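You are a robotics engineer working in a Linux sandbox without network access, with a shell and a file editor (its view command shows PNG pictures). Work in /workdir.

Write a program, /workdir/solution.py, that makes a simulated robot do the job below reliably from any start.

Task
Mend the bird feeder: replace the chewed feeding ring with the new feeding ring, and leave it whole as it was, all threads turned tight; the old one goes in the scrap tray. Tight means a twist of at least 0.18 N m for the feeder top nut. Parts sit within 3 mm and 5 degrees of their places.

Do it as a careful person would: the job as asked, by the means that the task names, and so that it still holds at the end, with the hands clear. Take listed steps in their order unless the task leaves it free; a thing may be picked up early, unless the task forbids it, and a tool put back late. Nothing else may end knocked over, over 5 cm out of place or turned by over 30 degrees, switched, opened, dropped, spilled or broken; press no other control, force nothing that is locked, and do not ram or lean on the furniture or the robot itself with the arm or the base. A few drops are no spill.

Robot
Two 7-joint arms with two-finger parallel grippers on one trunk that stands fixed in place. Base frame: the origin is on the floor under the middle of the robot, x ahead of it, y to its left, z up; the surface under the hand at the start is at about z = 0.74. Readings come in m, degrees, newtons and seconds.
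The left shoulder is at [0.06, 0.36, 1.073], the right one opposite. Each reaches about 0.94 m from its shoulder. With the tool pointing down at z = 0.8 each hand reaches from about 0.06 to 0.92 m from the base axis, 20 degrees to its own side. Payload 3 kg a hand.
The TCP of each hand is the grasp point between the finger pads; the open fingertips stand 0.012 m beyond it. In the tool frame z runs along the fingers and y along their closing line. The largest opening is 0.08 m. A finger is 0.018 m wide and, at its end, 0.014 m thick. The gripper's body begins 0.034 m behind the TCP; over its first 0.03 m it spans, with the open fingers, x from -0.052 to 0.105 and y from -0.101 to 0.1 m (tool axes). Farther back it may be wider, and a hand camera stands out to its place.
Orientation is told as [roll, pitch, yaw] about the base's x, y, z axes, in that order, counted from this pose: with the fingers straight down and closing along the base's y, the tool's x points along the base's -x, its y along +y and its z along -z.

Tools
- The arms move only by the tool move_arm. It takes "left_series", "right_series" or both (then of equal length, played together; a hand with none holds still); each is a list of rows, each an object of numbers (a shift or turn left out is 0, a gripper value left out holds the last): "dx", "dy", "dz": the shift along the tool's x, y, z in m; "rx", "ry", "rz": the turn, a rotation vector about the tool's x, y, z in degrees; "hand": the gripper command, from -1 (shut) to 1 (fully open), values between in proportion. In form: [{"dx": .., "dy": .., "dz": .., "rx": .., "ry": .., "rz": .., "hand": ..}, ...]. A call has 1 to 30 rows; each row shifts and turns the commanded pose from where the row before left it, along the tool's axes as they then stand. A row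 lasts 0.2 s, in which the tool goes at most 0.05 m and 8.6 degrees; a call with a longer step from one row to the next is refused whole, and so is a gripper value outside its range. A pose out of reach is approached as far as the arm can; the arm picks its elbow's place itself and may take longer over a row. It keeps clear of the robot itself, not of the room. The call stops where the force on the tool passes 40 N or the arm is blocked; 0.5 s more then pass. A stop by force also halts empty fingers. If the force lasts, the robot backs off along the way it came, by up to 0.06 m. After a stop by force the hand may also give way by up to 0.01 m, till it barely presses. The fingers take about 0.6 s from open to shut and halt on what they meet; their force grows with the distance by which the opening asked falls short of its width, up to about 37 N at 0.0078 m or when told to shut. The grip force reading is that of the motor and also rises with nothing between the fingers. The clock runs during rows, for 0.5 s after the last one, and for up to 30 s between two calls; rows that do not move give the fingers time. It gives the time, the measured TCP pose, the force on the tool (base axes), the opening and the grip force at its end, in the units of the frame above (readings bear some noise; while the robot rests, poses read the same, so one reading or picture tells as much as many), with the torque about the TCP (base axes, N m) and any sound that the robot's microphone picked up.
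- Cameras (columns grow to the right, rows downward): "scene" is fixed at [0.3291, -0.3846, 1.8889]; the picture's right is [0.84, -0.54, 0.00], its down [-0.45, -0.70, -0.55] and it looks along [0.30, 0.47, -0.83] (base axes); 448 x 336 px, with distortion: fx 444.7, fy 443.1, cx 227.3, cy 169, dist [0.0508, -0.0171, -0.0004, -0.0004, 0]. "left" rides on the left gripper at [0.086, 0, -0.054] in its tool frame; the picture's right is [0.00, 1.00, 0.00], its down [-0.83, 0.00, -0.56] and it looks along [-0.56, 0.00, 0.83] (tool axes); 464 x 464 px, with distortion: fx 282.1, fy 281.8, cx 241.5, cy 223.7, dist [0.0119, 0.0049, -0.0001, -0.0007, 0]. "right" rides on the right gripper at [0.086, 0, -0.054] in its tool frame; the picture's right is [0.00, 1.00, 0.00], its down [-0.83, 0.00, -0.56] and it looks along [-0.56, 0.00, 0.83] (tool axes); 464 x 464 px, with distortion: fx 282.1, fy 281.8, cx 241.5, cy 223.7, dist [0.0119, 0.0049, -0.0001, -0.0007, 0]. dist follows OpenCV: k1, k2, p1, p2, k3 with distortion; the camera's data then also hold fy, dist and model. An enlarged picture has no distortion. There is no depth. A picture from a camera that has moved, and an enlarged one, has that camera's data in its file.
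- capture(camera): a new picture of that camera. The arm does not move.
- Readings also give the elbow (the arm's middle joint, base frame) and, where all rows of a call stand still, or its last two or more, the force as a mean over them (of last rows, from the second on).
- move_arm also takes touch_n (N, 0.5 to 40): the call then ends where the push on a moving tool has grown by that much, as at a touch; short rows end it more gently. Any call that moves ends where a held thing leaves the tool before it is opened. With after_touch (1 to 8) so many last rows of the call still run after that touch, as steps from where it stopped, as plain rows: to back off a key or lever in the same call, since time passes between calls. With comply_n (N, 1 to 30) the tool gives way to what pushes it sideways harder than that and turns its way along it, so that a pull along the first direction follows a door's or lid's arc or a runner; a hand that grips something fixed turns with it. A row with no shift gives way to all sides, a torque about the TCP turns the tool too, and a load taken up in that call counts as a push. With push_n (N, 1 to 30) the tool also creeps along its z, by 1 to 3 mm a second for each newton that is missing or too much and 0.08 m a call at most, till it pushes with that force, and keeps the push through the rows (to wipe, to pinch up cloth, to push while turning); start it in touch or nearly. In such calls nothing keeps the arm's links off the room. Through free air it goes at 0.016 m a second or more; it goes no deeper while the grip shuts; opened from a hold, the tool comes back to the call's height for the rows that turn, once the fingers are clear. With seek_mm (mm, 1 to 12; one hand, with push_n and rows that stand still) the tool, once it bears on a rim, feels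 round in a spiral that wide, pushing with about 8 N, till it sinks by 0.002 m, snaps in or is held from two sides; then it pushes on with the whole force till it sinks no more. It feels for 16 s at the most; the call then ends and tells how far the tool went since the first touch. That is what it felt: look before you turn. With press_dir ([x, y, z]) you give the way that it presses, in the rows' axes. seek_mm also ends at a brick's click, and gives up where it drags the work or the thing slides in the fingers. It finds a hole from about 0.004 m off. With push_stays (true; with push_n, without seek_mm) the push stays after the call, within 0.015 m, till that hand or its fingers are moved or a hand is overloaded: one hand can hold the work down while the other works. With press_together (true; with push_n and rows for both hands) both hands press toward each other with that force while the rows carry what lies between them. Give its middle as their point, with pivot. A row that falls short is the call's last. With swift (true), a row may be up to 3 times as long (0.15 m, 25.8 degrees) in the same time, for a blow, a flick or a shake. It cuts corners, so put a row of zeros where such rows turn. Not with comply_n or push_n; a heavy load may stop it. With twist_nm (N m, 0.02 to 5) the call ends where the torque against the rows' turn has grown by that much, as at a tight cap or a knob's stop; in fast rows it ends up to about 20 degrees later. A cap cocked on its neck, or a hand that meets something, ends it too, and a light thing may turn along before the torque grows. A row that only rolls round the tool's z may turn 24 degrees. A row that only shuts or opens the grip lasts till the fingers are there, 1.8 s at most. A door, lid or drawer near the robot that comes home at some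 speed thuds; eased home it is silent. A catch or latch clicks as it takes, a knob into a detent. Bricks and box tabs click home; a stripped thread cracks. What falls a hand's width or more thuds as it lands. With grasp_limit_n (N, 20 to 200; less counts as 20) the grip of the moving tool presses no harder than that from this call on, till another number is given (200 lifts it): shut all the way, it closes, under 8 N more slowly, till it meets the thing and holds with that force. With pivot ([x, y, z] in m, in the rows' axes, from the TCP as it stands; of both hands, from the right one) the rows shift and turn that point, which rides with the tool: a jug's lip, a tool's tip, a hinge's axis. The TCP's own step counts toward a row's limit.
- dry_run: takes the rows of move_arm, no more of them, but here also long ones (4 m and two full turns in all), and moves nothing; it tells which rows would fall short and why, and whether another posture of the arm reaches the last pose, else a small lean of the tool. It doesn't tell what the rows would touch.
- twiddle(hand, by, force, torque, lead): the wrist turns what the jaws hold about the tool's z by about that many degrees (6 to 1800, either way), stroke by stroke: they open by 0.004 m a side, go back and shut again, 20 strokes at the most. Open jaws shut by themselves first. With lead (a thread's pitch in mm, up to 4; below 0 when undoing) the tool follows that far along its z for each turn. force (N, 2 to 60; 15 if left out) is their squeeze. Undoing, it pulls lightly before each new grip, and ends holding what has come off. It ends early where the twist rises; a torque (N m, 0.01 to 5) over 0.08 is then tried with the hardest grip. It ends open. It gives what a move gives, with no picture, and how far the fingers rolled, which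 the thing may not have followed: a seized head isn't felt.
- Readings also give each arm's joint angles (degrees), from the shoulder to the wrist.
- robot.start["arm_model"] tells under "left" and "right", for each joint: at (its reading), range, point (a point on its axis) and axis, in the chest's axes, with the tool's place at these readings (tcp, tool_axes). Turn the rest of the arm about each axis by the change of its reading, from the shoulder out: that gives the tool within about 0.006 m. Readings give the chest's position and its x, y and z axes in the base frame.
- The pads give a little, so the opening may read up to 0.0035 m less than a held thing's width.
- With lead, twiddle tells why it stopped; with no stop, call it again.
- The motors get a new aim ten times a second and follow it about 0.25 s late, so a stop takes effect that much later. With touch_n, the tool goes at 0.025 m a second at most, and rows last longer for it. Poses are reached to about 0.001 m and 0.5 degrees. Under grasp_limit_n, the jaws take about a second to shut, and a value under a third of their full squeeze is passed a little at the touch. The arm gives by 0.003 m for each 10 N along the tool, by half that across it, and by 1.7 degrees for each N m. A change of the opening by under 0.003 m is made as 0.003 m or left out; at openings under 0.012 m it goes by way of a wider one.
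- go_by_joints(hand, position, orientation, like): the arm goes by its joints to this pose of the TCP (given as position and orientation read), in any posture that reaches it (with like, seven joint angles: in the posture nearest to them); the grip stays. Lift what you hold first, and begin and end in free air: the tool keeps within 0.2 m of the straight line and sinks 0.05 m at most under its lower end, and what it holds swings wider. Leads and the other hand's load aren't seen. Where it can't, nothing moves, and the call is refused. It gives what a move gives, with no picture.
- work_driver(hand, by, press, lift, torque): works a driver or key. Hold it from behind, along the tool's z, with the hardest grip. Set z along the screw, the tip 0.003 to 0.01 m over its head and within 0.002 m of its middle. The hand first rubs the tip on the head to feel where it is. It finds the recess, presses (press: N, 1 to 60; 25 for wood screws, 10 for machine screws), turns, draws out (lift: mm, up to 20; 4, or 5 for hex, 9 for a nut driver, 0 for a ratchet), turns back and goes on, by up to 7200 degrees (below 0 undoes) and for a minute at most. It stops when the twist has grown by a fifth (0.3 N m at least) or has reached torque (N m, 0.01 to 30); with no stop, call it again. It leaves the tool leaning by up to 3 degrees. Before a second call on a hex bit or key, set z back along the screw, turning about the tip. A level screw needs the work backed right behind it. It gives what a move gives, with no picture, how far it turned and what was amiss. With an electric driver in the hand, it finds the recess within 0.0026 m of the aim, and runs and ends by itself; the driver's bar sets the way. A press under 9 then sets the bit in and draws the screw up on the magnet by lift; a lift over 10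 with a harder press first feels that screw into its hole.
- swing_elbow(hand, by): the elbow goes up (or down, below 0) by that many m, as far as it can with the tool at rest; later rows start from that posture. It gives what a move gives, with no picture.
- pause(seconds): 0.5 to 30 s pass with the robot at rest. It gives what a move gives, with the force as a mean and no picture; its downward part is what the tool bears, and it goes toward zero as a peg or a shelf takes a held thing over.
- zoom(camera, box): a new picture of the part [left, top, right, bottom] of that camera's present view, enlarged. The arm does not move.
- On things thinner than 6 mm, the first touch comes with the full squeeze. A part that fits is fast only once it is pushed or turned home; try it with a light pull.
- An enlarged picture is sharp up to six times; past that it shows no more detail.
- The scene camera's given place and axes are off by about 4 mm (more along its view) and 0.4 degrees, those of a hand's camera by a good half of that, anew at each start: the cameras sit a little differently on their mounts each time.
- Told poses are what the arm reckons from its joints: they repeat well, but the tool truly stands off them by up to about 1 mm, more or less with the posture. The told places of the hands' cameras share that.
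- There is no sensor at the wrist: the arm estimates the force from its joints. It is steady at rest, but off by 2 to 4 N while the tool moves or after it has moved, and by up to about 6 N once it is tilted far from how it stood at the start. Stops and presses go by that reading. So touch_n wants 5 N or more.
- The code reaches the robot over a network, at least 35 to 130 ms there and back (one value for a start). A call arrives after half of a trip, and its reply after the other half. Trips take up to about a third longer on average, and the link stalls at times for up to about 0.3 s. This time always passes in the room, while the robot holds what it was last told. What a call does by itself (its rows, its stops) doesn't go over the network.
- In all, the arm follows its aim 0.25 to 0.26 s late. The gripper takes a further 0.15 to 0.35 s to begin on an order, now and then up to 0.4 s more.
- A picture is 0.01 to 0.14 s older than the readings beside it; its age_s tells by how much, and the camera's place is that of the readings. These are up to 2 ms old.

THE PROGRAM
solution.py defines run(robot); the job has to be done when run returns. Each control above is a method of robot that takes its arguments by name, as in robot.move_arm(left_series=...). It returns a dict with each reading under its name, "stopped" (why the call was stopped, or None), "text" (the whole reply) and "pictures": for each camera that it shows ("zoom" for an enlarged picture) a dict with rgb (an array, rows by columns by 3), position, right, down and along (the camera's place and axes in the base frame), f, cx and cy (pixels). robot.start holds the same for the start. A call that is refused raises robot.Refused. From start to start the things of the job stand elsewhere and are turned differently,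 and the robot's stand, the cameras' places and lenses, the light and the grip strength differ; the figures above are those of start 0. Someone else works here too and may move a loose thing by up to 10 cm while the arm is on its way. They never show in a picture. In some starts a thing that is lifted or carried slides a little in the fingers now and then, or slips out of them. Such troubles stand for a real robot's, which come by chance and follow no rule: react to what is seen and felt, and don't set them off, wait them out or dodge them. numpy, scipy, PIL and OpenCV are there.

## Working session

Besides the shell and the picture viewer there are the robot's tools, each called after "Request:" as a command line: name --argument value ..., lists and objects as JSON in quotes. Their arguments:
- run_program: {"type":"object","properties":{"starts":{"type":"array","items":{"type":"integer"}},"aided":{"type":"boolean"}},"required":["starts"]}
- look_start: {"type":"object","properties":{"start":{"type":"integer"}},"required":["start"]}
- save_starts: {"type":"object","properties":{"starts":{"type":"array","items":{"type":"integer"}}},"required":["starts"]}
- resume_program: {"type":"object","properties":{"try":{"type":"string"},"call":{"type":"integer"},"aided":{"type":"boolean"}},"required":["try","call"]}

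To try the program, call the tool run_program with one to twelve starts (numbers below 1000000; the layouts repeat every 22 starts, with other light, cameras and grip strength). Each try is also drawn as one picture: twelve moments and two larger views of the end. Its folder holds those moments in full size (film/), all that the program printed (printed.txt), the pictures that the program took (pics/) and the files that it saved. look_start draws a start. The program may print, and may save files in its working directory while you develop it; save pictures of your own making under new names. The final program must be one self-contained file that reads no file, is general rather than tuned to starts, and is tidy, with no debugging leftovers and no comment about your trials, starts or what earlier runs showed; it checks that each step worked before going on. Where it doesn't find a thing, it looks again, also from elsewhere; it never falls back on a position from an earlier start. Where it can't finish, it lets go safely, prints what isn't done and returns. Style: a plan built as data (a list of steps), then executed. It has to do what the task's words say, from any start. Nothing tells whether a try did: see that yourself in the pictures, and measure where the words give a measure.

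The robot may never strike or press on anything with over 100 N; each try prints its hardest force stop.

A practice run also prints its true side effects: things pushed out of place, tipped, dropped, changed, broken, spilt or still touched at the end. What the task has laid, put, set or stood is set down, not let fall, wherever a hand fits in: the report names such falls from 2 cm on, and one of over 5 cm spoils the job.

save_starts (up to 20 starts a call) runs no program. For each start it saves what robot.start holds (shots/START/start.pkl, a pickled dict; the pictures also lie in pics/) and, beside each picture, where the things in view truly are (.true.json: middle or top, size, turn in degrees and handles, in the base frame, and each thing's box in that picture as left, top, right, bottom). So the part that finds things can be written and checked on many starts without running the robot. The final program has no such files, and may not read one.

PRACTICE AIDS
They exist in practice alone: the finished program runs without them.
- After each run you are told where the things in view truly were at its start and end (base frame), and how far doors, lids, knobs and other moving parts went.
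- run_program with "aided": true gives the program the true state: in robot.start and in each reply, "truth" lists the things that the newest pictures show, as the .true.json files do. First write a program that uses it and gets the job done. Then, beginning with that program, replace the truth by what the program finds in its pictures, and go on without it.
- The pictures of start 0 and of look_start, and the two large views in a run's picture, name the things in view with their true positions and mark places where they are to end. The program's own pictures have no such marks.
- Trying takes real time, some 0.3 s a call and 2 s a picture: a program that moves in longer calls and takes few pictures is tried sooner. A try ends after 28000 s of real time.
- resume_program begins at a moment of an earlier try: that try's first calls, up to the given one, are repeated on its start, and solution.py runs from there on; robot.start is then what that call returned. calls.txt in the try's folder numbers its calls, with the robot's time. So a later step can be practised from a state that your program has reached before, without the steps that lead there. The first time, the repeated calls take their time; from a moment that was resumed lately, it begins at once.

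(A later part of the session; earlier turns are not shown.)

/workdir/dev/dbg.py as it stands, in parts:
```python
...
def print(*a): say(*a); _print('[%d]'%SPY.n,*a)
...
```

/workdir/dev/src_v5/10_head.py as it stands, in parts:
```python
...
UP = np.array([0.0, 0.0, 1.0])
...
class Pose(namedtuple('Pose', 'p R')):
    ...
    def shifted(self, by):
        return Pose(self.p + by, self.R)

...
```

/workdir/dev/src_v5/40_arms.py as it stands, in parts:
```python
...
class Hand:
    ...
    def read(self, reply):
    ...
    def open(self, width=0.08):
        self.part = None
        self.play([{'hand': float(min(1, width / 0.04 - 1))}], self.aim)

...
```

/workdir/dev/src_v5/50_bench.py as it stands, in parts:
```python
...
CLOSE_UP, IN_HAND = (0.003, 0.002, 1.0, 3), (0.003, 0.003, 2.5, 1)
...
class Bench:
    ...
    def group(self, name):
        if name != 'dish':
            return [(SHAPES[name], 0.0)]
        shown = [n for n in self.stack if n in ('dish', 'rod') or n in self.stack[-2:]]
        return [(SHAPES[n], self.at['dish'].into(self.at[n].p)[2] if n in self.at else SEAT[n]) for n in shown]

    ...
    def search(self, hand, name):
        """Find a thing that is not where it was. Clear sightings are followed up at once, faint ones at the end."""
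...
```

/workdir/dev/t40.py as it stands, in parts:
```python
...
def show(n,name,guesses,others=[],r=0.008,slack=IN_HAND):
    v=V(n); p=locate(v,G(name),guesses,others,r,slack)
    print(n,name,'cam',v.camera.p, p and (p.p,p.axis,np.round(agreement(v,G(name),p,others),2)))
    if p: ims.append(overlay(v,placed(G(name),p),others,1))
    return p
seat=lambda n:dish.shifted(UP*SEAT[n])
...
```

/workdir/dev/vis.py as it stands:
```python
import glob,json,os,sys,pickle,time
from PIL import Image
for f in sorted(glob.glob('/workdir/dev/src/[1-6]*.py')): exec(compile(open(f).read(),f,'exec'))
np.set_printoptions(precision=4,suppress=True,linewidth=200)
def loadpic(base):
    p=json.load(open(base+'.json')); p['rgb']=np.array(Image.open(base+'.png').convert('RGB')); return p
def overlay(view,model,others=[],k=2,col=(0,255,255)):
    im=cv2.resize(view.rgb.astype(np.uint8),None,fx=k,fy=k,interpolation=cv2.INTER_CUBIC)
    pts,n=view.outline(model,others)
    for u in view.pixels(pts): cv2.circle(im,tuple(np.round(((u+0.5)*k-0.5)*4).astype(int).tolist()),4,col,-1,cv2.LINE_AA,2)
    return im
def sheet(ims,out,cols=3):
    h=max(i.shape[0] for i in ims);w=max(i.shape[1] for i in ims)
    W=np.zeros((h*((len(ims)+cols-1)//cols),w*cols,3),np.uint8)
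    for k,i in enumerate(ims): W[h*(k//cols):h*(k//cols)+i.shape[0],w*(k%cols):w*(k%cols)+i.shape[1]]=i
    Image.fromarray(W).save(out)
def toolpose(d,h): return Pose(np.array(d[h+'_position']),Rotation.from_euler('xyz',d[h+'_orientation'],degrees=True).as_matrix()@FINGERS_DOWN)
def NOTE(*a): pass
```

View /workdir/dev/s.png

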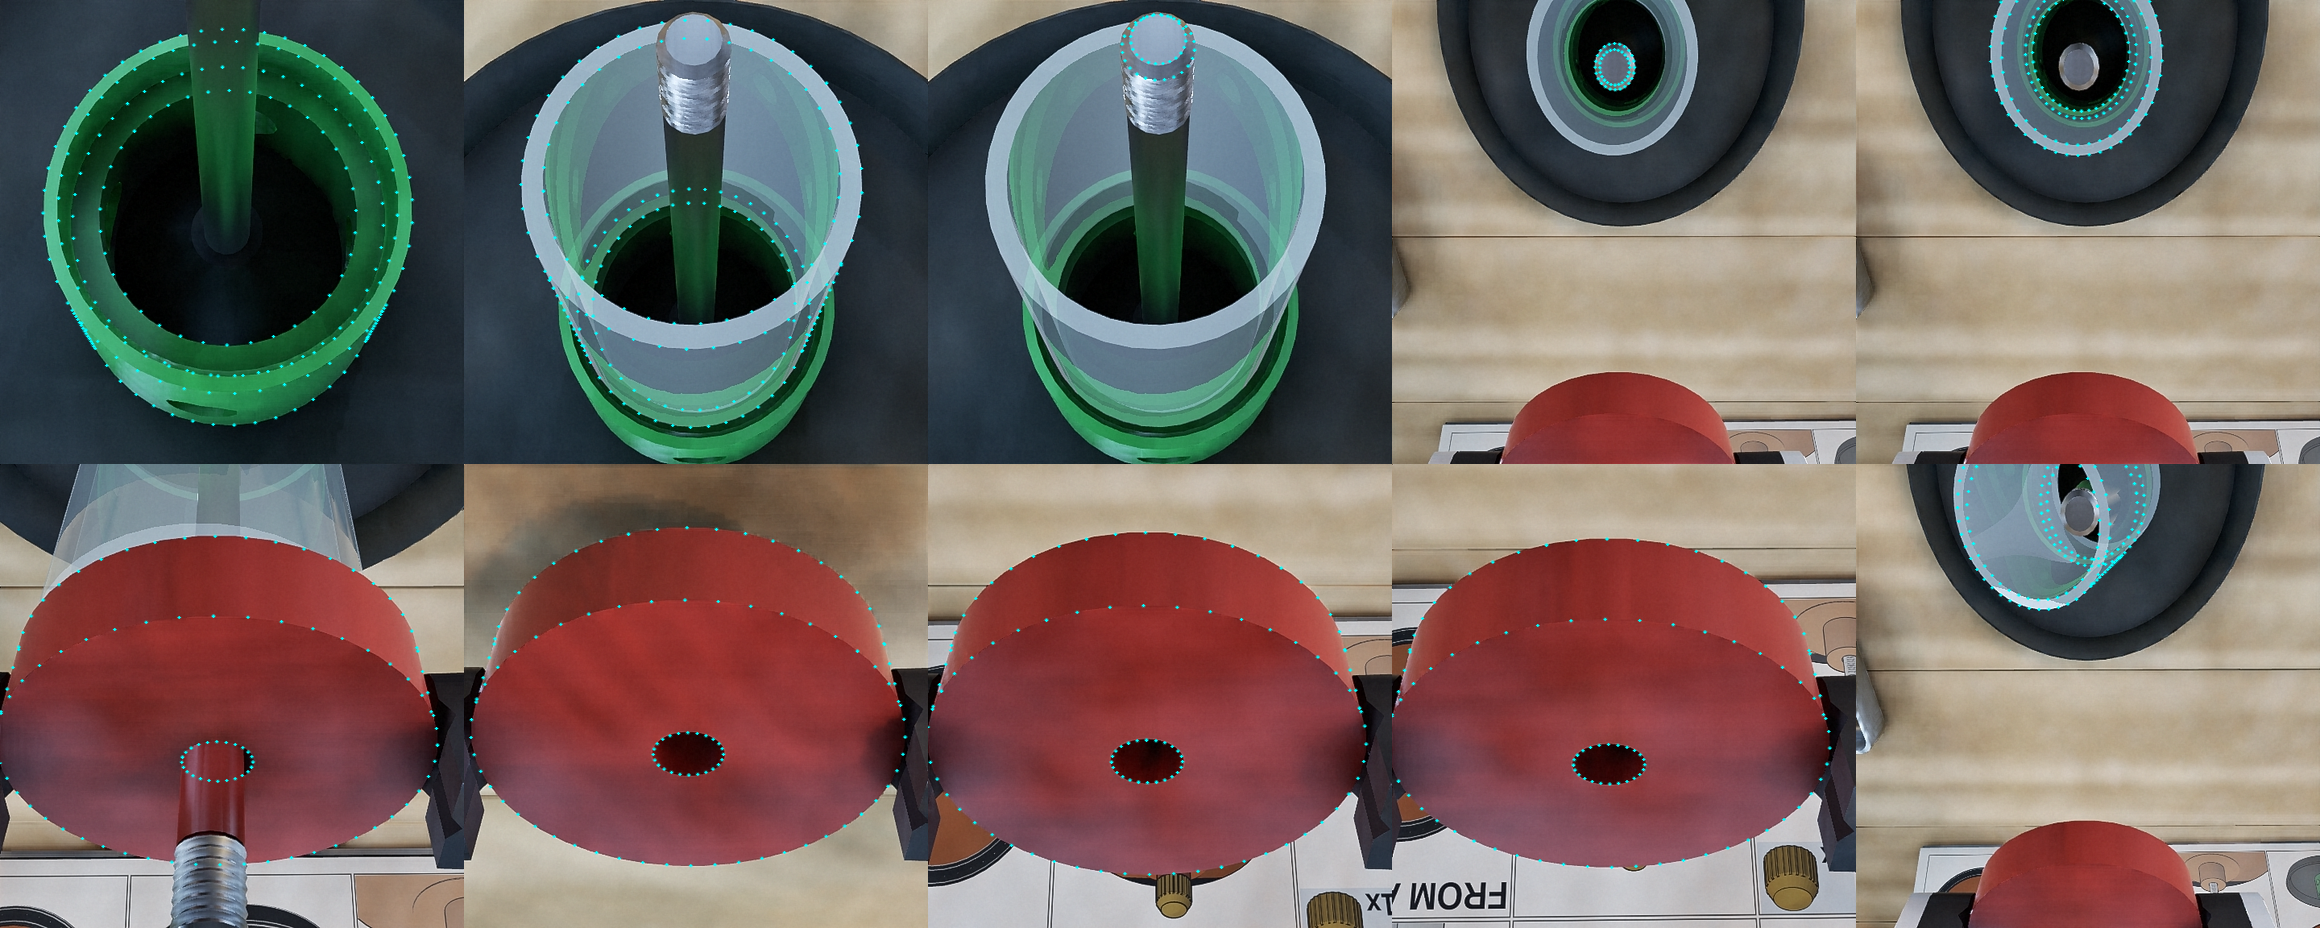

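```bash
cd /workdir; sed -n 155,215p runs/061_start159/log.txt | cut -c1-220; cat dev/dbg.py | head -80
```

```text
[262 551s] STEP put the new ring on cpu 64
[262 551s]  way new ring left tilt 65 yaw 140 lean 0 lands 0
[264 555s]  seen new ring [0.5191 0.4488 0.7403] lean 0.2 0.89/0.56 err [-0.9 -0.1  0.3] tilt 0 yaw -141.0
[266 559s]   mv l [0.5169 0.4512 0.776 ] yaw 140 d [-0.2 -0.2  0.2] F [-0.7  0.8 -0.3] T [-0.27 -0.2   0.09] w 0.08 {'touch_n': 9} 
[268 562s]   mv l [0.5172 0.4515 0.7879] yaw 140 d [0.1 0.1 0.1] F [ 0.1 -1.2 -2.5] T [-0.22 -0.26 -0.11] w 0.0558 {'touch_n': 12} 
[269 562s]  held new ring off [0.7 0.8 0.9] tilt 0.5 0.74/0.56 0.74/0.56 err [-1.1  0.1  0.8] tilt 0 yaw -141.0
[271 566s]  held new ring off [ 0.1 -0.  -0.1] tilt 0.2 0.77/0.70 err [-0.8 -0.4  0.7] tilt 1 yaw -170.0
[272 566s]  seen tip [0.5911 0.2732 0.9012] lean 0.0 0.78/1.00 err [-0.9  0.2  1.6] tilt 0 yaw -114.0
[274 574s]   mv l [0.5899 0.2768 0.8128] yaw 110 d [-1.1 -0.  -1. ] F [-0.1 -0.1 -0.3] T [-0.12 -0.23  0.13] w 0.0558 {'touch_n': 9} 
[275 576s]   mv l [0.5904 0.2772 0.8034] yaw 110 d [-0.6  0.4 -0.6] F [-0.2  1.2 -0.5] T [-0.26 -0.23  0.15] w 0.0558 {'touch_n': 9} 
[278 579s]   mv l [0.591  0.2763 0.7932] yaw 110 d [-1.1 -0.4 -0.8] F [-1.9 -0.5  1.7] T [ 0.06 -0.26  0.38] w 0.0558 {'touch_n': 9} 
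[279 581s]   mv l [0.5917 0.2762 0.7838] yaw 110 d [-0.4 -0.5  6.8] F [-0.3  0.1  2.6] T [ 0.01 -0.08  0.21] w 0.0558 {'touch_n': 7} stopped in row 8 (left hand): TOUCH; the commanded pose now lies on the row's line, as 
[279 581s]  lowered new ring -1.3
[283 585s]  seen new ring [0.5919 0.273  0.7487] lean 0.3 0.90/0.86 err [-1.1  0.1  0.7] tilt 0 yaw -170.0
[283 585s] ports new ring [np.int64(10)]
[283 585s]  seated new ring [ 0.7 -0.3 -1.3] 0.0
[283 585s] turn ring [np.int64(80), np.int64(90), np.int64(100), np.int64(110), np.int64(120), np.int64(130), np.int64(140)] 44
[285 588s]  seen dish [0.5916 0.273  0.7419] lean 0.2 0.82/0.92 err [-0.6  0.2  1.5] tilt 0 yaw -114.0
[287 589s]  seen new ring [0.592  0.2729 0.7486] lean 0.3 0.86/0.86 err [-1.   0.   0.6] tilt 0 yaw -170.0
[287 589s] ports new ring [np.int64(10), np.int64(10)]
[289 594s]   mv l [0.5918 0.2763 0.7846] yaw 90 d [-0.8  0.6 -0.2] F [0.5 0.1 0.6] T [-0.07 -0.16  0.05] w 0.0797 {'touch_n': 9} 
[291 598s]   mv l [0.5894 0.2764 0.786 ] yaw 134 d [ 0.   1.1 -0.6] F [ 0.  -0.5  0.2] T [-0.02 -0.24  0.11] w 0.0558 {'touch_n': 12} 
[292 600s]   mv l [0.5899 0.276  0.7846] yaw 134 d [0.5 0.7 8.4] F [-1.   1.6 -1.9] T [-0.3  -0.48  0.11] w 0.0558 {'touch_n': 7} stopped in row 4 (left hand): TOUCH; the commanded pose now lies on the row's line, as far
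[292 600s]  lowered new ring -0.0
[296 604s]  seen new ring [0.5906 0.2737 0.7485] lean 0.2 0.90/0.83 err [-0.4 -0.3  0.5] tilt 0 yaw -127.0
[296 604s] ports new ring [np.int64(10), np.int64(10), np.int64(53)]
[296 604s] turn ring [np.int64(80), np.int64(90), np.int64(100), np.int64(110), np.int64(120), np.int64(130), np.int64(140)] 1
[296 604s]  seated new ring [-1.   0.7 -1.4] 0.0
[296 604s]   joints left [  8.  11. -40. 115.  71.  60.  16.] [ 22.  44. -20. 148. 129.  88.  40.]
[296 604s] STEP put the tube on cpu 69
[296 604s]  way tube left tilt 65 yaw 110 lean 0 lands 0
[298 608s]  seen tube [0.7595 0.4707 0.741 ] lean 0.2 0.89/1.00 err [-0.4 -0.3  1. ] tilt 0 yaw -127.0
[300 612s]   mv l [0.7584 0.4736 0.8028] yaw 110 d [ 0.3 -0.9 -1.4] F [0.  2.1 1. ] T [-0.2  -0.15  0.01] w 0.0797 {'touch_n': 9} 
[302 615s]   mv l [0.7582 0.4737 0.8152] yaw 110 d [ 0.1 -0.8 -1. ] F [-0.2 -0.1  0.3] T [-0.04 -0.09  0.01] w 0.0468 {'touch_n': 12} 
[303 615s]  held tube off [-0.1  0.5  0.1] tilt 0.1 0.94/1.00 err [-0.1 -0.7  1.3] tilt 0 yaw -127.0
[305 619s]  held tube off [-0.2  0.2 -0.2] tilt 0.0 0.96/1.00 err [-0.4 -0.6  1. ] tilt 0 yaw -127.0
[306 619s]  seen tip [0.5909 0.2731 0.9011] lean 0.0 0.80/1.00 err [-1.1  0.1  1.5] tilt 0 yaw -114.0
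[306 619s]  seen new ring [0.5899 0.2735 0.7495] lean 0.0 0.89/0.96 err [-1.1 -0.5  1.5] tilt 0 yaw -127.0
[308 627s]   mv l [0.589  0.2766 0.8602] yaw 110 d [ 0.4 -0.8  0.2] F [-1.2  1.   1. ] T [ 0.04 -0.17  0.25] w 0.0468 {'touch_n': 9} 
[311 630s]   mv l [0.5897 0.2772 0.8491] yaw 110 d [ 0.5 -0.4  0.2] F [ 0.3 -2.  -0.3] T [ 0.05 -0.28  0.17] w 0.0468 {'touch_n': 9} 
[312 632s]   mv l [0.5902 0.2773 0.8401] yaw 110 d [ 1.  -0.3  8.3] F [-0.4  1.1  1.1] T [-0.09 -0.17  0.19] w 0.0468 {'touch_n': 7} stopped in row 7 (left hand): TOUCH; the commanded pose now lies on the row's line, as 
[312 632s]  lowered tube -0.9
[316 636s]  seen tube [0.5904 0.274  0.7771] lean 0.2 0.91/1.00 err [-0.5 -0.   1.1] tilt 0 yaw -127.0
[316 636s]  seated tube [-0.5  0.9 -0.8] 0.0
[316 636s]   joints left [ -7.   6. -26.  78.  84.  65.  27.] [ 18.  61. -23. 135.  97.  89.  45.]
[316 636s] STEP put the collar on cpu 71
[316 636s]  way collar left tilt 0 yaw 0 lean 0 lands 0
[318 642s]  seen collar [0.5999 0.5293 0.7411] lean 0.0 0.97/0.94 err [-0.1  0.4  1.1] tilt 0 yaw -111.0
[320 645s]   mv l [0.6001 0.5297 0.7602] yaw -0 d [ 0.2  0.4 -0.4] F [ 3.1 -1.5  0. ] T [0.17 0.19 0.15] w 0.08 {'touch_n': 9} 
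[322 648s]   mv l [0.6004 0.5295 0.7728] yaw -0 d [0.5 0.2 0.2] F [ 0.8 -1.2 -1.1] T [ 0.11 -0.09 -0.14] w 0.053 {'touch_n': 12} 
[323 648s]  held collar off [-0.1  0.6  0. ] tilt 0.2 0.92/0.97 err [-0.8  0.1  0.3] tilt 0 yaw -111.0
[325 652s]  held collar off [ 0.2  0.2 -0.3] tilt 0.1 0.95/1.00 err [-0.1  0.3  0.4] tilt 0 yaw -111.0
[326 652s]  seen tip [0.5915 0.2733 0.9011] lean 0.0 0.68/1.00 err [-0.5  0.3  1.5] tilt 0 yaw -114.0
[328 655s]   mv l [0.5913 0.2723 0.9345] yaw 0 d [0.7 0.6 0.9] F [ 2.3 -1.7 -0.8] T [0.23 0.14 0.13] w 0.053 {'touch_n': 9} 
[332 662s]   mv l [0.5917 0.2725 0.8799] yaw -0 d [1.1 0.7 0.7] F [ 1.4 -2.5 -0.1] T [0.19 0.05 0.17] w 0.053 {'touch_n': 9} 
[333 664s]   mv l [0.5919 0.2725 0.8702] yaw -0 d [1.3 0.7 8.2] F [ 1.2 -1.1  1.6] T [0.08 0.01 0.23] w 0.053 {'touch_n': 7} stopped in row 8 (left hand): TOUCH; the commanded pose now lies on the row's line, as far alon
[333 664s]  lowered collar -1.4
[337 668s]  seen collar [0.5913 0.2729 0.8508] lean 0.1 0.95/0.99 err [-0.7 -0.1  0.8] tilt 0 yaw -111.0
[337 668s]  seated collar [-0.2 -0.4 -1.1] 0.0
[337 668s]   joints left [  6.   9. -28. 110.   6.  27. -38.] [ 37.  38. -22. 130.  29.  50.   5.]
[337 668s] STEP put the roof on cpu 72


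# ======== dev only
import time, pickle, traceback
np.set_printoptions(precision=4, suppress=True, linewidth=220)
TRUE = {'dish':'bird feeder dish','old ring':'chewed feeding ring','new ring':'new feeding ring','tube':'seed tube','collar':'tube collar','roof':'feeder roof','nut':'feeder top nut','tray':'scrap tray'}
MID = {'dish':.0806,'old ring':.018,'new ring':.018,'tube':.04,'collar':.009,'roof':.022,'nut':.012,'tray':.015}
class Spy:
    def __init__(s, robot): s.r=robot; s.start=robot.start; s.Refused=robot.Refused; s.truth={}; s.n=0; s.t=0; s.fresh=set()
    def __getattr__(s, k):
        def f(**kw):
            r=getattr(s.r,k)(**kw); s.n+=1; s.t=r.get('clock',s.t)
            if r.get('pictures'): s.fresh={t['name'] for t in r.get('truth') or []}
            for t in r.get('truth') or []: s.truth[t['name']]=t
            return r
        return f
SPY=None; LAST=[]; SHEET=[]
_print=print; LOG=open('log.txt','w',buffering=1)
def say(*a): _print('[%d %.0fs]'%(SPY.n,SPY.t),*a,file=LOG)
def print(*a): say(*a); _print('[%d]'%SPY.n,*a)
def err(name,pose):
    n='dish' if name=='tip' else name; t=SPY.truth.get(TRUE[n])
    if not t or not pose: return ''
    c=pose.out(UP*(MID[n]-(SEAT['tip'] if name=='tip' else 0)))
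    return 'err %s tilt %s yaw %s%s'%(np.round((c-t['centre'])*1000,1),t.get('tilt'),t['yaw'],'' if TRUE[n] in SPY.fresh else ' (stale)')
def keep(name,pose):
    sc=' '.join('%.2f/%.2f'%l[4:] for l in LAST)
    if LAST:
        view,group,p,others,e,c=next((l for l in LAST if l[2] is pose),LAST[0])
        im=np.ascontiguousarray(view.rgb.astype(np.uint8))
        for u in view.pixels(view.outline(placed(group,p),others)[0]): cv2.circle(im,tuple(np.clip(np.round(u),-999,999).astype(int).tolist()),1,(0,255,255) if pose else (255,0,255),-1)
        cv2.putText(im,'%d %s %.2f/%.2f'%(SPY.n,name,e,c),(4,22),0,0.75,(255,255,0),2); SHEET.append(cv2.resize(im,(310,310),interpolation=cv2.INTER_AREA))
    LAST.clear(); return sc
def flush():
    for k in range(0,len(SHEET),30):
        ims=SHEET[k:k+30]; ims=ims+[ims[0]*0]*(-len(ims)%6)
        cv2.imwrite('fits%d.jpg'%(k//30),np.vstack([np.hstack(ims[i:i+6]) for i in range(0,len(ims),6)])[...,::-1])
def snapshot(job):
    return dict(n=SPY.n,at={k:(v.p.tolist(),v.R.tolist()) for k,v in job.at.items()},stack=list(job.stack),level=job.level,table=job.table and dict(job.table.__dict__),
        hands=[dict(name=h.name,part=h.part,grip=h.grip and (h.grip.tilt,tuple(h.grip.held),h.grip.width),me=h.mount_error and tuple(h.mount_error),bal=h.balance,yaw=h.aim.yaw,aim=tuple(h.aim.pose)) for h in job.hands],
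        start=START,more={k:v for k,v in job.__dict__.items() if isinstance(v,(float,int,str,bool))})
SNAPS={}; JOINTS={'left':[],'right':[]}
def NOTE(kind,*a):
    if kind=='locate': LAST.append(a)
    elif kind=='move':
        h,r,o=a; JOINTS[h.name].append(h.joints)
        if VERBOSE or r['stopped'] or o or np.linalg.norm(h.aim.pose.p-h.pose.p)>0.003:
            say('  mv',h.name[0],h.pose.p,'yaw %.0f'%h.stance.yaw,'d',np.round((h.pose.p-h.aim.pose.p)*1000,1),'F',h.force,'T',h.torque,'w',h.opening,o or '',(r['stopped'] or '').replace('the commanded pose is now the measured one','').replace('the force on the tool changed by as much as was asked','TOUCH').replace('the torque grew by the amount asked','TWIST')[:260])
    elif kind=='found': j,n=a[:2]; keep(n,None); say('found',n,j.at[n].p,'lean %.1f'%j.at[n].lean,a[2:],err(n,j.at[n]))
    elif kind=='seen': j,n,p=a; say(' seen',n,p and p.p,p and 'lean %.1f'%p.lean,keep(n,p),err(n,p))
    elif kind=='held':
        j,h,p=a; d=p and h.load
        say(' held',h.part,p and ('off %s tilt %.1f'%(np.round(d.into(p.p)*1000,1),np.degrees(np.arccos(min(1,d.axis@p.axis))))),keep(h.part,p),err(h.part,p))
    elif kind=='examined':
        j,n,h,res,p,e,views=a; LAST.clear()
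        say('exam',n,h.name,'cam',np.round(e.p*1000,1),p.p,'axis',p.axis,'lean %.1f'%p.lean,[('%.0f'%r[2].lean,round(float(r[0]),2),round(float(r[1][-3]),2)) for r in res],err(n,p))
        for v in views: LAST.append((v,j.group(n),p,j.things([n]),0,0)); keep(n,p)
    elif kind=='sighted':
        j,n,s=a; keep(n,s and s[1]); say(' sighted',n,s and ('%.2f'%s[0],s[1].p,'lean %.0f'%s[1].lean,err(n,s[1])))
    elif kind=='way' and a[2]: j,n,w=a; say(' way',n,w.hand.name,'tilt',w.grip.tilt,'yaw %.0f'%w.stance.yaw,'lean %.0f'%j.at[n].lean,'lands %.0f'%landing(n,w.grip)[0])
    elif kind=='map':
        j=a[0]; t=j.table; im=np.zeros((*t.CELLS,3),np.uint8); im[t.to_edge>0]=(90,160,200); im[t.to_unknown<=0]=(0,0,255)
        for s,p in j.things(): cv2.circle(im,tuple(int(v[0]) for v in t.cell(p.p[None])[::-1]),int(s.radius/t.CELL),(255,255,255))
        cv2.imwrite('map.png',im[::-1,::-1])
    elif kind=='lowered': j,h,o=a; say(' lowered',h.part,'%.1f'%(o*1000))
    elif kind=='seated': say(' seated',a[1],np.round(a[2]*1000,1),'%.1f'%a[3])
    elif kind=='pull':
        j,h,rise,slack=a; d,r=SPY.truth.get('bird feeder dish'),SPY.truth.get('new feeding ring')
        say('  pull %.0f'%(rise*1000),'slack',slack,'F',h.force,'w',h.opening,*((r['centre'],r['tilt'],d['centre'],d['tilt'],d['yaw']) if d and r else ()))
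    elif kind=='gap': say(' gap %.2f'%(a[1]*1000))
    elif kind=='spot': say(' spot',a[1],a[2].p)
    elif kind=='step':
        for k,v in JOINTS.items():
            if v: say('  joints',k,np.min(v,0).round(),np.max(v,0).round()); v.clear()
        say('STEP',a[1],'cpu %.0f'%time.process_time()); SNAPS[a[1]]=snapshot(a[0]); pickle.dump(SNAPS,open('snaps.pkl','wb'))
    else: say(kind,*a[kind=='way':])
_run=run
def run(robot):
    global SPY,START
    SPY=Spy(robot)
```

```bash
cd /workdir/dev; cat > t41.py <<'E'
import glob,re,numpy as np
R=[]
for f in sorted(glob.glob('/workdir/runs/0[4-6]*/log.txt')):
    if int(f.split('/')[3][:3])<49: continue
    s=open(f).read()
    m=re.search(r'STEP put the tube on.*?seen tip \[(.*?)\].*?\n.*?seen new ring \[(.*?)\]',s,re.S)
    if not m: continue
    tip,ring=(np.array(g.split(),float) for g in m.groups())
    c=re.search(r'STEP put the collar on(.*?)STEP',s,re.S)
    t=re.search(r'STEP put the tube on(.*?)STEP',s,re.S)
    R.append((round(1000*np.linalg.norm((ring-tip)[:2]),1),f.split('/')[3],len(re.findall(r"ports new ring",s)),t and re.findall(r'lowered tube (\S+)',t.group(1)),t and re.findall(r'seated tube (.*)',t.group(1)),c and re.findall(r'lowered collar (\S+)',c.group(1))))
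print(len(R),np.percentile([r[0] for r in R],[25,50,75,90,95,100]))
for r in sorted(R,reverse=True)[:22]: print(r)
print('collar retries'); 
for r in R:
    if r[5] and len(r[5])>1: print(r)
E
python t41.py; cat mkres.py; sed -n 80,140p dbg.py
```

```text
77 [0.6 0.8 0.9 1.1 1.2 1.5]
(np.float64(1.5), '052_start101', 3, ['6.3'], ['[-0.   1.3 -0.8] 0.0'], ['-2.0'])
(np.float64(1.3), '050_start92', 0, ['-1.1'], ['[-0.5 -0.5 -0.6] 0.0'], ['44.0', '27.6', '43.3', '-0.7'])
(np.float64(1.2), '058_start150', 3, ['-0.3', '-1.1'], ['[ 1.3 -0.4 -1. ] 0.0'], ['-1.1'])
(np.float64(1.2), '057_start141', 3, ['-1.1'], ['[ 1.6  0.7 -0.7] 0.0'], ['-1.4'])
(np.float64(1.2), '052_start94', 5, ['-2.0'], ['[-1.3 -0.1 -1.6] 0.0'], ['-1.7'])
(np.float64(1.1), '061_start159', 3, ['-0.9'], ['[-0.5  0.9 -0.8] 0.0'], ['-1.4'])
(np.float64(1.1), '058_start151', 1, ['-1.3'], ['[ 1.1 -0.6 -1. ] 0.0'], ['-0.8'])
(np.float64(1.1), '053_start99', 3, ['-2.0'], ['[-0.2 -1.1 -1.6] 0.0'], ['-1.7'])
(np.float64(1.1), '053_start107', 1, ['7.0'], ['[-1.4  1.8 -0.8] 0.0'], ['-0.5'])
(np.float64(1.1), '050_start83', 0, ['-0.8'], ['[ 0.6 -0.6 -0.8] 0.0'], ['-1.1'])
(np.float64(1.1), '049_start49', 0, ['7.0'], ['[-1.2  0.2 -0.8] 0.0'], ['-0.8'])
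(np.float64(1.0), '057_start137', 3, ['-1.7'], ['[-1.   0.9 -1. ] 0.0'], ['-1.7'])
(np.float64(1.0), '056_start122', 3, ['-1.2'], ['[ 1.2 -0.7 -0.8] 0.0'], ['3.8', '-1.0'])
(np.float64(1.0), '056_start111', 3, ['-1.8'], ['[ 0.1 -0.6 -1.2] 0.0'], ['43.7', '-1.1'])
(np.float64(1.0), '053_start100', 3, ['5.9'], ['[ 0.3  2.2 -1.4] 0.0'], ['-1.8'])
(np.float64(1.0), '049_start48', 0, ['-0.8'], ['[-0.2 -0.9 -0.3] 0.0'], ['-0.7'])
(np.float64(0.9), '061_start100', 3, ['-1.5'], ['[ 1.3 -0.9 -1.2] 0.0'], ['-0.1'])
(np.float64(0.9), '059_start146', 3, ['-0.2'], ['[-0.1 -0.7  0.1] 0.0'], ['0.6'])
(np.float64(0.9), '058_start153', 1, ['-1.1'], ['[ 1.2 -0.8 -0.8] 0.0'], ['43.1', '-0.5'])
(np.float64(0.9), '058_start152', 3, ['-0.7'], ['[ 1.3  1.3 -0.2] 0.0'], ['-0.6'])
(np.float64(0.9), '057_start135', 3, ['-0.6'], ['[ 1.7 -0.4 -0.1] 0.0'], ['-0.5'])
(np.float64(0.9), '056_start128', 3, ['-0.6'], ['[ 1.8  0.3 -0.2] 0.0'], ['-0.6'])
collar retries
(np.float64(0.5), '050_start86', 0, ['-1.4'], ['[ 0.2 -0.2 -1.1] 0.0'], ['26.7', '-1.0'])
(np.float64(1.3), '050_start92', 0, ['-1.1'], ['[-0.5 -0.5 -0.6] 0.0'], ['44.0', '27.6', '43.3', '-0.7'])
(np.float64(0.4), '050_start93', 0, ['-1.8'], ['[-0.1  0.3 -1.3] 0.0'], ['26.6', '-1.1'])
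(np.float64(0.7), '052_start98', 3, ['-2.3'], ['[ 1.  -0.1 -1.3] 0.0'], ['26.4', '42.8', '42.5', '-1.4'])
(np.float64(0.6), '053_start102', 3, ['-0.6'], ['[-1.  -1.  -0.7] 0.0'], ['4.8', '-1.0'])
(np.float64(0.8), '053_start108', 3, ['-1.1'], ['[-0.4 -0.5 -1.1] 0.0'], ['27.4', '-1.2'])
(np.float64(1.0), '056_start111', 3, ['-1.8'], ['[ 0.1 -0.6 -1.2] 0.0'], ['43.7', '-1.1'])
(np.float64(1.0), '056_start122', 3, ['-1.2'], ['[ 1.2 -0.7 -0.8] 0.0'], ['3.8', '-1.0'])
(np.float64(0.9), '058_start153', 1, ['-1.1'], ['[ 1.2 -0.8 -0.8] 0.0'], ['43.1', '-0.5'])
"""mkres.py TRY 'step title' [last title] -> res.py (dev harness to resume at a step)"""
import sys,pickle,zlib,base64,re,glob
import numpy as np
t,title=sys.argv[1:3]; last=sys.argv[3] if len(sys.argv)>3 else None
snaps=pickle.load(open(f'/workdir/runs/{t}/snaps.pkl','rb'))
title=[k for k in snaps if title in k][0]; s=snaps[title]
if 'start' not in s:
    st=pickle.load(open('/workdir/shots/%s/start.pkl'%re.search(r'start(\d+)',t).group(1),'rb')); st.pop('truth',None)
    for p in st['pictures'].values(): p['rgb']=np.zeros_like(p['rgb'])
    s['start']=st
blob=base64.b85encode(zlib.compress(pickle.dumps(s))).decode()
open('res.py','w').write(f'''
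import zlib,base64
S=pickle.loads(zlib.decompress(base64.b85decode({blob!r})))
_Job=Job
def restore(robot):
    now=robot.start; robot.start=S['start']; job=_Job(robot); robot.n=S['n']
    job.at={{k:Pose(np.array(p),np.array(R)) for k,(p,R) in S['at'].items()}}; job.stack=S['stack']; job.level=S['level']
    job.table=Table.__new__(Table); job.table.__dict__.update(S['table'])
    job.__dict__.update(S.get('more',{{}}))
    job.hands=[next(h for h in job.hands if h.name==d['name']) for d in S['hands']]
    for h,d in zip(job.hands,S['hands']):
        h.balance=d.get('bal',1.0); h.part=d['part']; h.grip=d['grip'] and Grip(d['grip'][0],Pose(*d['grip'][1]),d['grip'][2]); h.mount_error=d['me'] and Pose(*d['me'])
        h.aim=Stance(h.pose,d['yaw']); h.read(now); h.aim=Stance(Pose(*d['aim']),d['yaw']) if 'aim' in d else h.stance
    return job
_k=[i for i,p in enumerate(PLAN) if p[0]=={title!r}][0]
_l=[i for i,p in enumerate(PLAN) if {last!r} and {last!r} in p[0]]
PLAN[:]=PLAN[_k:(_l[0]+1 if _l else None)]
class _Maker:
    def __call__(s,robot): return restore(robot)
    def __getattr__(s,k): return getattr(_Job,k)
Job=_Maker()
''')
print('resume',t,'call',s['n'],title)
    SPY=Spy(robot)
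    START=S['start'] if 'S' in globals() else {**{k:v for k,v in robot.start.items() if k!='truth'},'pictures':{k:{**p,'rgb':np.broadcast_to(np.uint8(0),p['rgb'].shape)} for k,p in robot.start['pictures'].items()}}
    try: _run(SPY)
    except Exception: print(traceback.format_exc())
    flush()
VERBOSE=False
```

```bash
cd /workdir/dev; cat >> t40.py <<'E'
print()
show(230,'tip',[seat('tip')],slack=(0.002, 0.0005, 0.01, 1))
show(230,'new ring',[seat('new ring')],slack=(0.001, 0.0005, 0.01, 1))
show(229,'tube',[seat('tip').shifted(UP*.025)])
show(255,'new ring',[seat('new ring')],slack=(0.001, 0.0005, 0.01, 1))
show(255,'dish',[seat('dish')],slack=CLOSE_UP)
show(267,'tip',[seat('tip')],slack=(0.002, 0.0005, 0.01, 1))
E
python t40.py | tail -7; grep -h -B12 -A14 "lowered collar [34]\.8" ../runs/053_start102/log.txt ../runs/056_start122/log.txt | cut -c1-170
```

```text
230 tip cam [0.6556 0.1472 1.0907] (array([0.6614, 0.1306, 0.8993]), array([-0.,  0.,  1.]), array([0.74, 1.  ]))
230 new ring cam [0.6556 0.1472 1.0907] (array([0.662 , 0.1293, 0.748 ]), array([-0., -0.,  1.]), array([0.75, 0.8 ]))
229 tube cam [0.6555 0.1472 1.0906] (array([0.6651, 0.1294, 0.9233]), array([-0.0015,  0.0083,  1.    ]), array([0.35, 1.  ]))
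255 new ring cam [0.6532 0.1316 1.002 ] (array([0.6567, 0.1287, 0.7481]), array([0., 0., 1.]), array([0.82, 0.5 ]))
255 dish cam [0.6532 0.1316 1.002 ] (array([0.6561, 0.1294, 0.743 ]), array([0.0008, 0.0005, 1.    ]), array([0.99, 0.82]))
267 tip cam [0.6503 0.1318 1.0012] (array([0.6568, 0.1294, 0.8992]), array([-0.,  0.,  1.]), array([0.68, 1.  ]))
[280 527s]   joints left [-12.  15.  -8. 117.  76.  53.  17.] [  6.  34.   7. 138. 112.  72.  46.]
[280 527s] STEP put the collar on cpu 51
[280 527s]  way collar left tilt 0 yaw 0 lean 0 lands 0
[282 534s]  seen collar [0.661  0.1704 0.7407] lean 0.2 0.94/0.97 err [-0.9  0.4  0.7] tilt 0 yaw -71.0
[284 537s]   mv l [0.661  0.1702 0.7604] yaw -0 d [ 0.7  0.1 -0.3] F [-1.2  0.7 -2.3] T [-0.14 -0.03 -0.1 ] w 0.08 {'touch_n': 9} 
[286 540s]   mv l [0.6607 0.1702 0.7728] yaw -0 d [0.4 0.1 0.1] F [-0.7 -0.4 -3.3] T [ 0.03  0.05 -0.17] w 0.0531 {'touch_n': 12} 
[287 540s]  held collar off [ 0.1  0.2 -0.3] tilt 0.4 0.88/1.00 err [-0.1  0.4  0. ] tilt 0 yaw -71.0
[289 544s]  held collar off [ 0.2 -0.1 -0.3] tilt 0.1 0.92/1.00 err [-0.1  0.4  0. ] tilt 0 yaw -71.0
[290 544s]  seen tip [0.6412 0.3658 0.9005] lean 0.0 0.76/1.00 err [0.2 0.8 0.9] tilt 0 yaw -61.0
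[292 547s]   mv l [0.6414 0.3659 0.9331] yaw -0 d [ 0.3 -0.  -0.8] F [ 0.2 -1.3 -1.7] T [ 0.06 -0.12  0.03] w 0.0531 {'touch_n': 9} 
[294 551s]   mv l [0.6416 0.3652 0.8806] yaw 0 d [ 0.7 -0.5  0.6] F [-0.5 -0.8 -2.1] T [-0.03  0.    0.05] w 0.0531 {'touch_n': 9} 
[295 553s]   mv l [0.6416 0.365  0.8761] yaw 0 d [ 0.7 -0.7 14.3] F [-1.8 -0.4 -0.9] T [-0.1  -0.04  0.01] w 0.0531 {'touch_n': 7} stopped in row 5 (left hand): TOUCH; th
[295 553s]  lowered collar 4.8
[296 553s]  held collar off [-0.2  0.4  0.1] tilt 0.3 0.78/0.95 err [-0.2  0.5  0.1] tilt 0 yaw -71.0
[300 559s]  held collar off [-0.2  0.1  0.4] tilt 0.1 0.93/1.00 err [-0.4  0.4  0.7] tilt 0 yaw -71.0
[301 559s]  seen tip [0.641  0.3657 0.9004] lean 0.0 0.82/1.00 err [0.  0.7 0.8] tilt 0 yaw -61.0
[303 563s]   mv l [0.6417 0.365  0.9327] yaw -0 d [0.  0.3 0.1] F [-2.  -0.8 -1.5] T [-0.06 -0.13 -0.07] w 0.0531 {'touch_n': 9} 
[306 568s]   mv l [0.6415 0.3653 0.8795] yaw 0 d [-0.2  0.7  0.7] F [ 0.8  0.5 -3.2] T [-0.1   0.05  0.03] w 0.0531 {'touch_n': 9} 
[307 571s]   mv l [0.6415 0.3652 0.8698] yaw 0 d [-0.2  0.6  8.7] F [-1.   0.1 -3.6] T [-0.12  0.    0.02] w 0.0531 {'touch_n': 7} stopped in row 8 (left hand): TOUCH; th
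[307 571s]  lowered collar -1.0
[311 574s]  seen collar [0.6414 0.3654 0.8507] lean 0.2 0.95/1.00 err [-0.6  0.4  0.7] tilt 0 yaw -71.0
[311 574s]  seated collar [ 0.3 -0.4 -0.5] 0.0
[311 574s]   joints left [  4.  14.  -6. 100.   2.  31.  -3.] [ 19.  42.  -2. 121.   3.  53.  16.]
[311 574s] STEP put the roof on cpu 53
[311 574s]  way roof left tilt 0 yaw 0 lean 0 lands 0
[313 577s]  seen roof [0.4599 0.2898 0.7407] lean 0.0 0.89/1.00 err [-0.1  0.8  0.7] tilt 0 yaw -69.0
[315 581s]   mv l [0.4608 0.2893 0.7798] yaw -0 d [-0.2 -0.5  0.2] F [-1.1 -1.2 -0.6] T [ 0.1   0.07 -0.08] w 0.08 {'touch_n': 9} 
--
[217 370s]   joints left [ 10.  25. -13.  88.  96.  40.  26.] [ 29.  50.  -1. 129. 109.  64.  60.]
[217 370s] STEP put the collar on cpu 35
[217 370s]  way collar left tilt 0 yaw 0 lean 0 lands 0
[219 376s]  seen collar [0.72   0.15   0.7413] lean 0.2 0.96/0.97 err [-0.  -0.   1.3] tilt 0 yaw -98.0
[221 379s]   mv l [0.7196 0.1493 0.7606] yaw 0 d [-1.3 -0.1 -0.1] F [-0.3 -0.3  1. ] T [ 0.02 -0.21  0.17] w 0.08 {'touch_n': 9} 
[223 383s]   mv l [0.7196 0.1492 0.7724] yaw -0 d [-1.3 -0.2 -0.3] F [-0.1 -1.7 -0.3] T [ 0.2  -0.07  0.17] w 0.0521 {'touch_n': 12} 
[224 383s]  held collar off [0.5 0.  0.1] tilt 0.1 0.93/1.00 err [0.  0.3 1. ] tilt 0 yaw -97.0
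[226 387s]  held collar off [ 0.3 -0.1 -0.8] tilt 0.2 0.96/0.98 err [ 0.5 -0.7  0.6] tilt 0 yaw -37.0
[227 387s]  seen tip [ 0.7226 -0.0449  0.901 ] lean 0.0 0.86/1.00 err [-0.4  0.1  1.4] tilt 0 yaw -114.0
[229 390s]   mv l [ 0.7221 -0.045   0.9338] yaw 60 d [-0.5 -0.4 -0.9] F [-0.4 -0.3  0.5] T [-0.04 -0.1   0.24] w 0.052 {'touch_n': 9} 
[232 396s]   mv l [ 0.7221 -0.0454  0.8805] yaw 60 d [-0.6 -0.3 -0.1] F [-1.2  1.   1.5] T [ 0.01 -0.27  0.3 ] w 0.052 {'touch_n': 9} 
[233 398s]   mv l [ 0.7219 -0.0456  0.8757] yaw 60 d [-0.8 -0.5 12.7] F [-0.4 -0.7  1.7] T [ 0.12 -0.21  0.21] w 0.052 {'touch_n': 7} stopped in row 6 (left hand): TOUCH;
[233 398s]  lowered collar 3.8
[234 398s]  held collar off [-0.4 -0.3  0.9] tilt 0.1 0.89/1.00 0.89/1.00 err [ 0.4 -0.4  0.5] tilt 0 yaw -37.0
[238 404s]  held collar off [ 0.1 -0.  -0.2] tilt 0.1 0.94/0.96 err [0.4 0.  1.1] tilt 0 yaw -37.0
[239 404s]  seen tip [ 0.7229 -0.0447  0.901 ] lean 0.0 0.83/1.00 err [-0.1  0.3  1.4] tilt 0 yaw -114.0
[241 407s]   mv l [ 0.7222 -0.0445  0.9331] yaw 60 d [0.8 0.4 0.8] F [-0.3 -0.3  0.6] T [-0.04 -0.08  0.17] w 0.052 {'touch_n': 9} 
[244 413s]   mv l [ 0.7219 -0.0457  0.8802] yaw 60 d [ 0.3 -0.2  1.4] F [-1.1 -0.3  1.5] T [-0.06 -0.26  0.26] w 0.052 {'touch_n': 9} 
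[245 415s]   mv l [ 0.722  -0.0459  0.8702] yaw 60 d [ 0.4 -0.4  9.4] F [-0.3  1.   1.5] T [-0.08 -0.15  0.21] w 0.052 {'touch_n': 7} stopped in row 9 (left hand): TOUCH;
[245 415s]  lowered collar -1.0
[249 419s]  seen collar [ 0.7223 -0.0455  0.8511] lean 0.2 0.93/1.00 err [-0.7 -0.5  1.1] tilt 0 yaw -37.0
[249 419s]  seated collar [-0.5 -0.9 -0.7] 0.0
[249 419s]   joints left [ 32.  45. -27.  56.  17.  41.   6.] [ 47.  60. -17.  92.  24.  73.  84.]
[249 419s] STEP put the roof on cpu 37
[249 419s]  way roof left tilt 0 yaw 0 lean 0 lands 0
[251 422s]  seen roof [ 0.5401 -0.11    0.7412] lean 0.1 0.91/1.00 err [0.1 0.  1.2] tilt 0 yaw -114.0
[253 426s]   mv l [ 0.54   -0.1092  0.7797] yaw 0 d [-0.1  0.6 -0.3] F [-0.9  0.4  0.2] T [-0.1  -0.14  0.21] w 0.08 {'touch_n': 9} 
```

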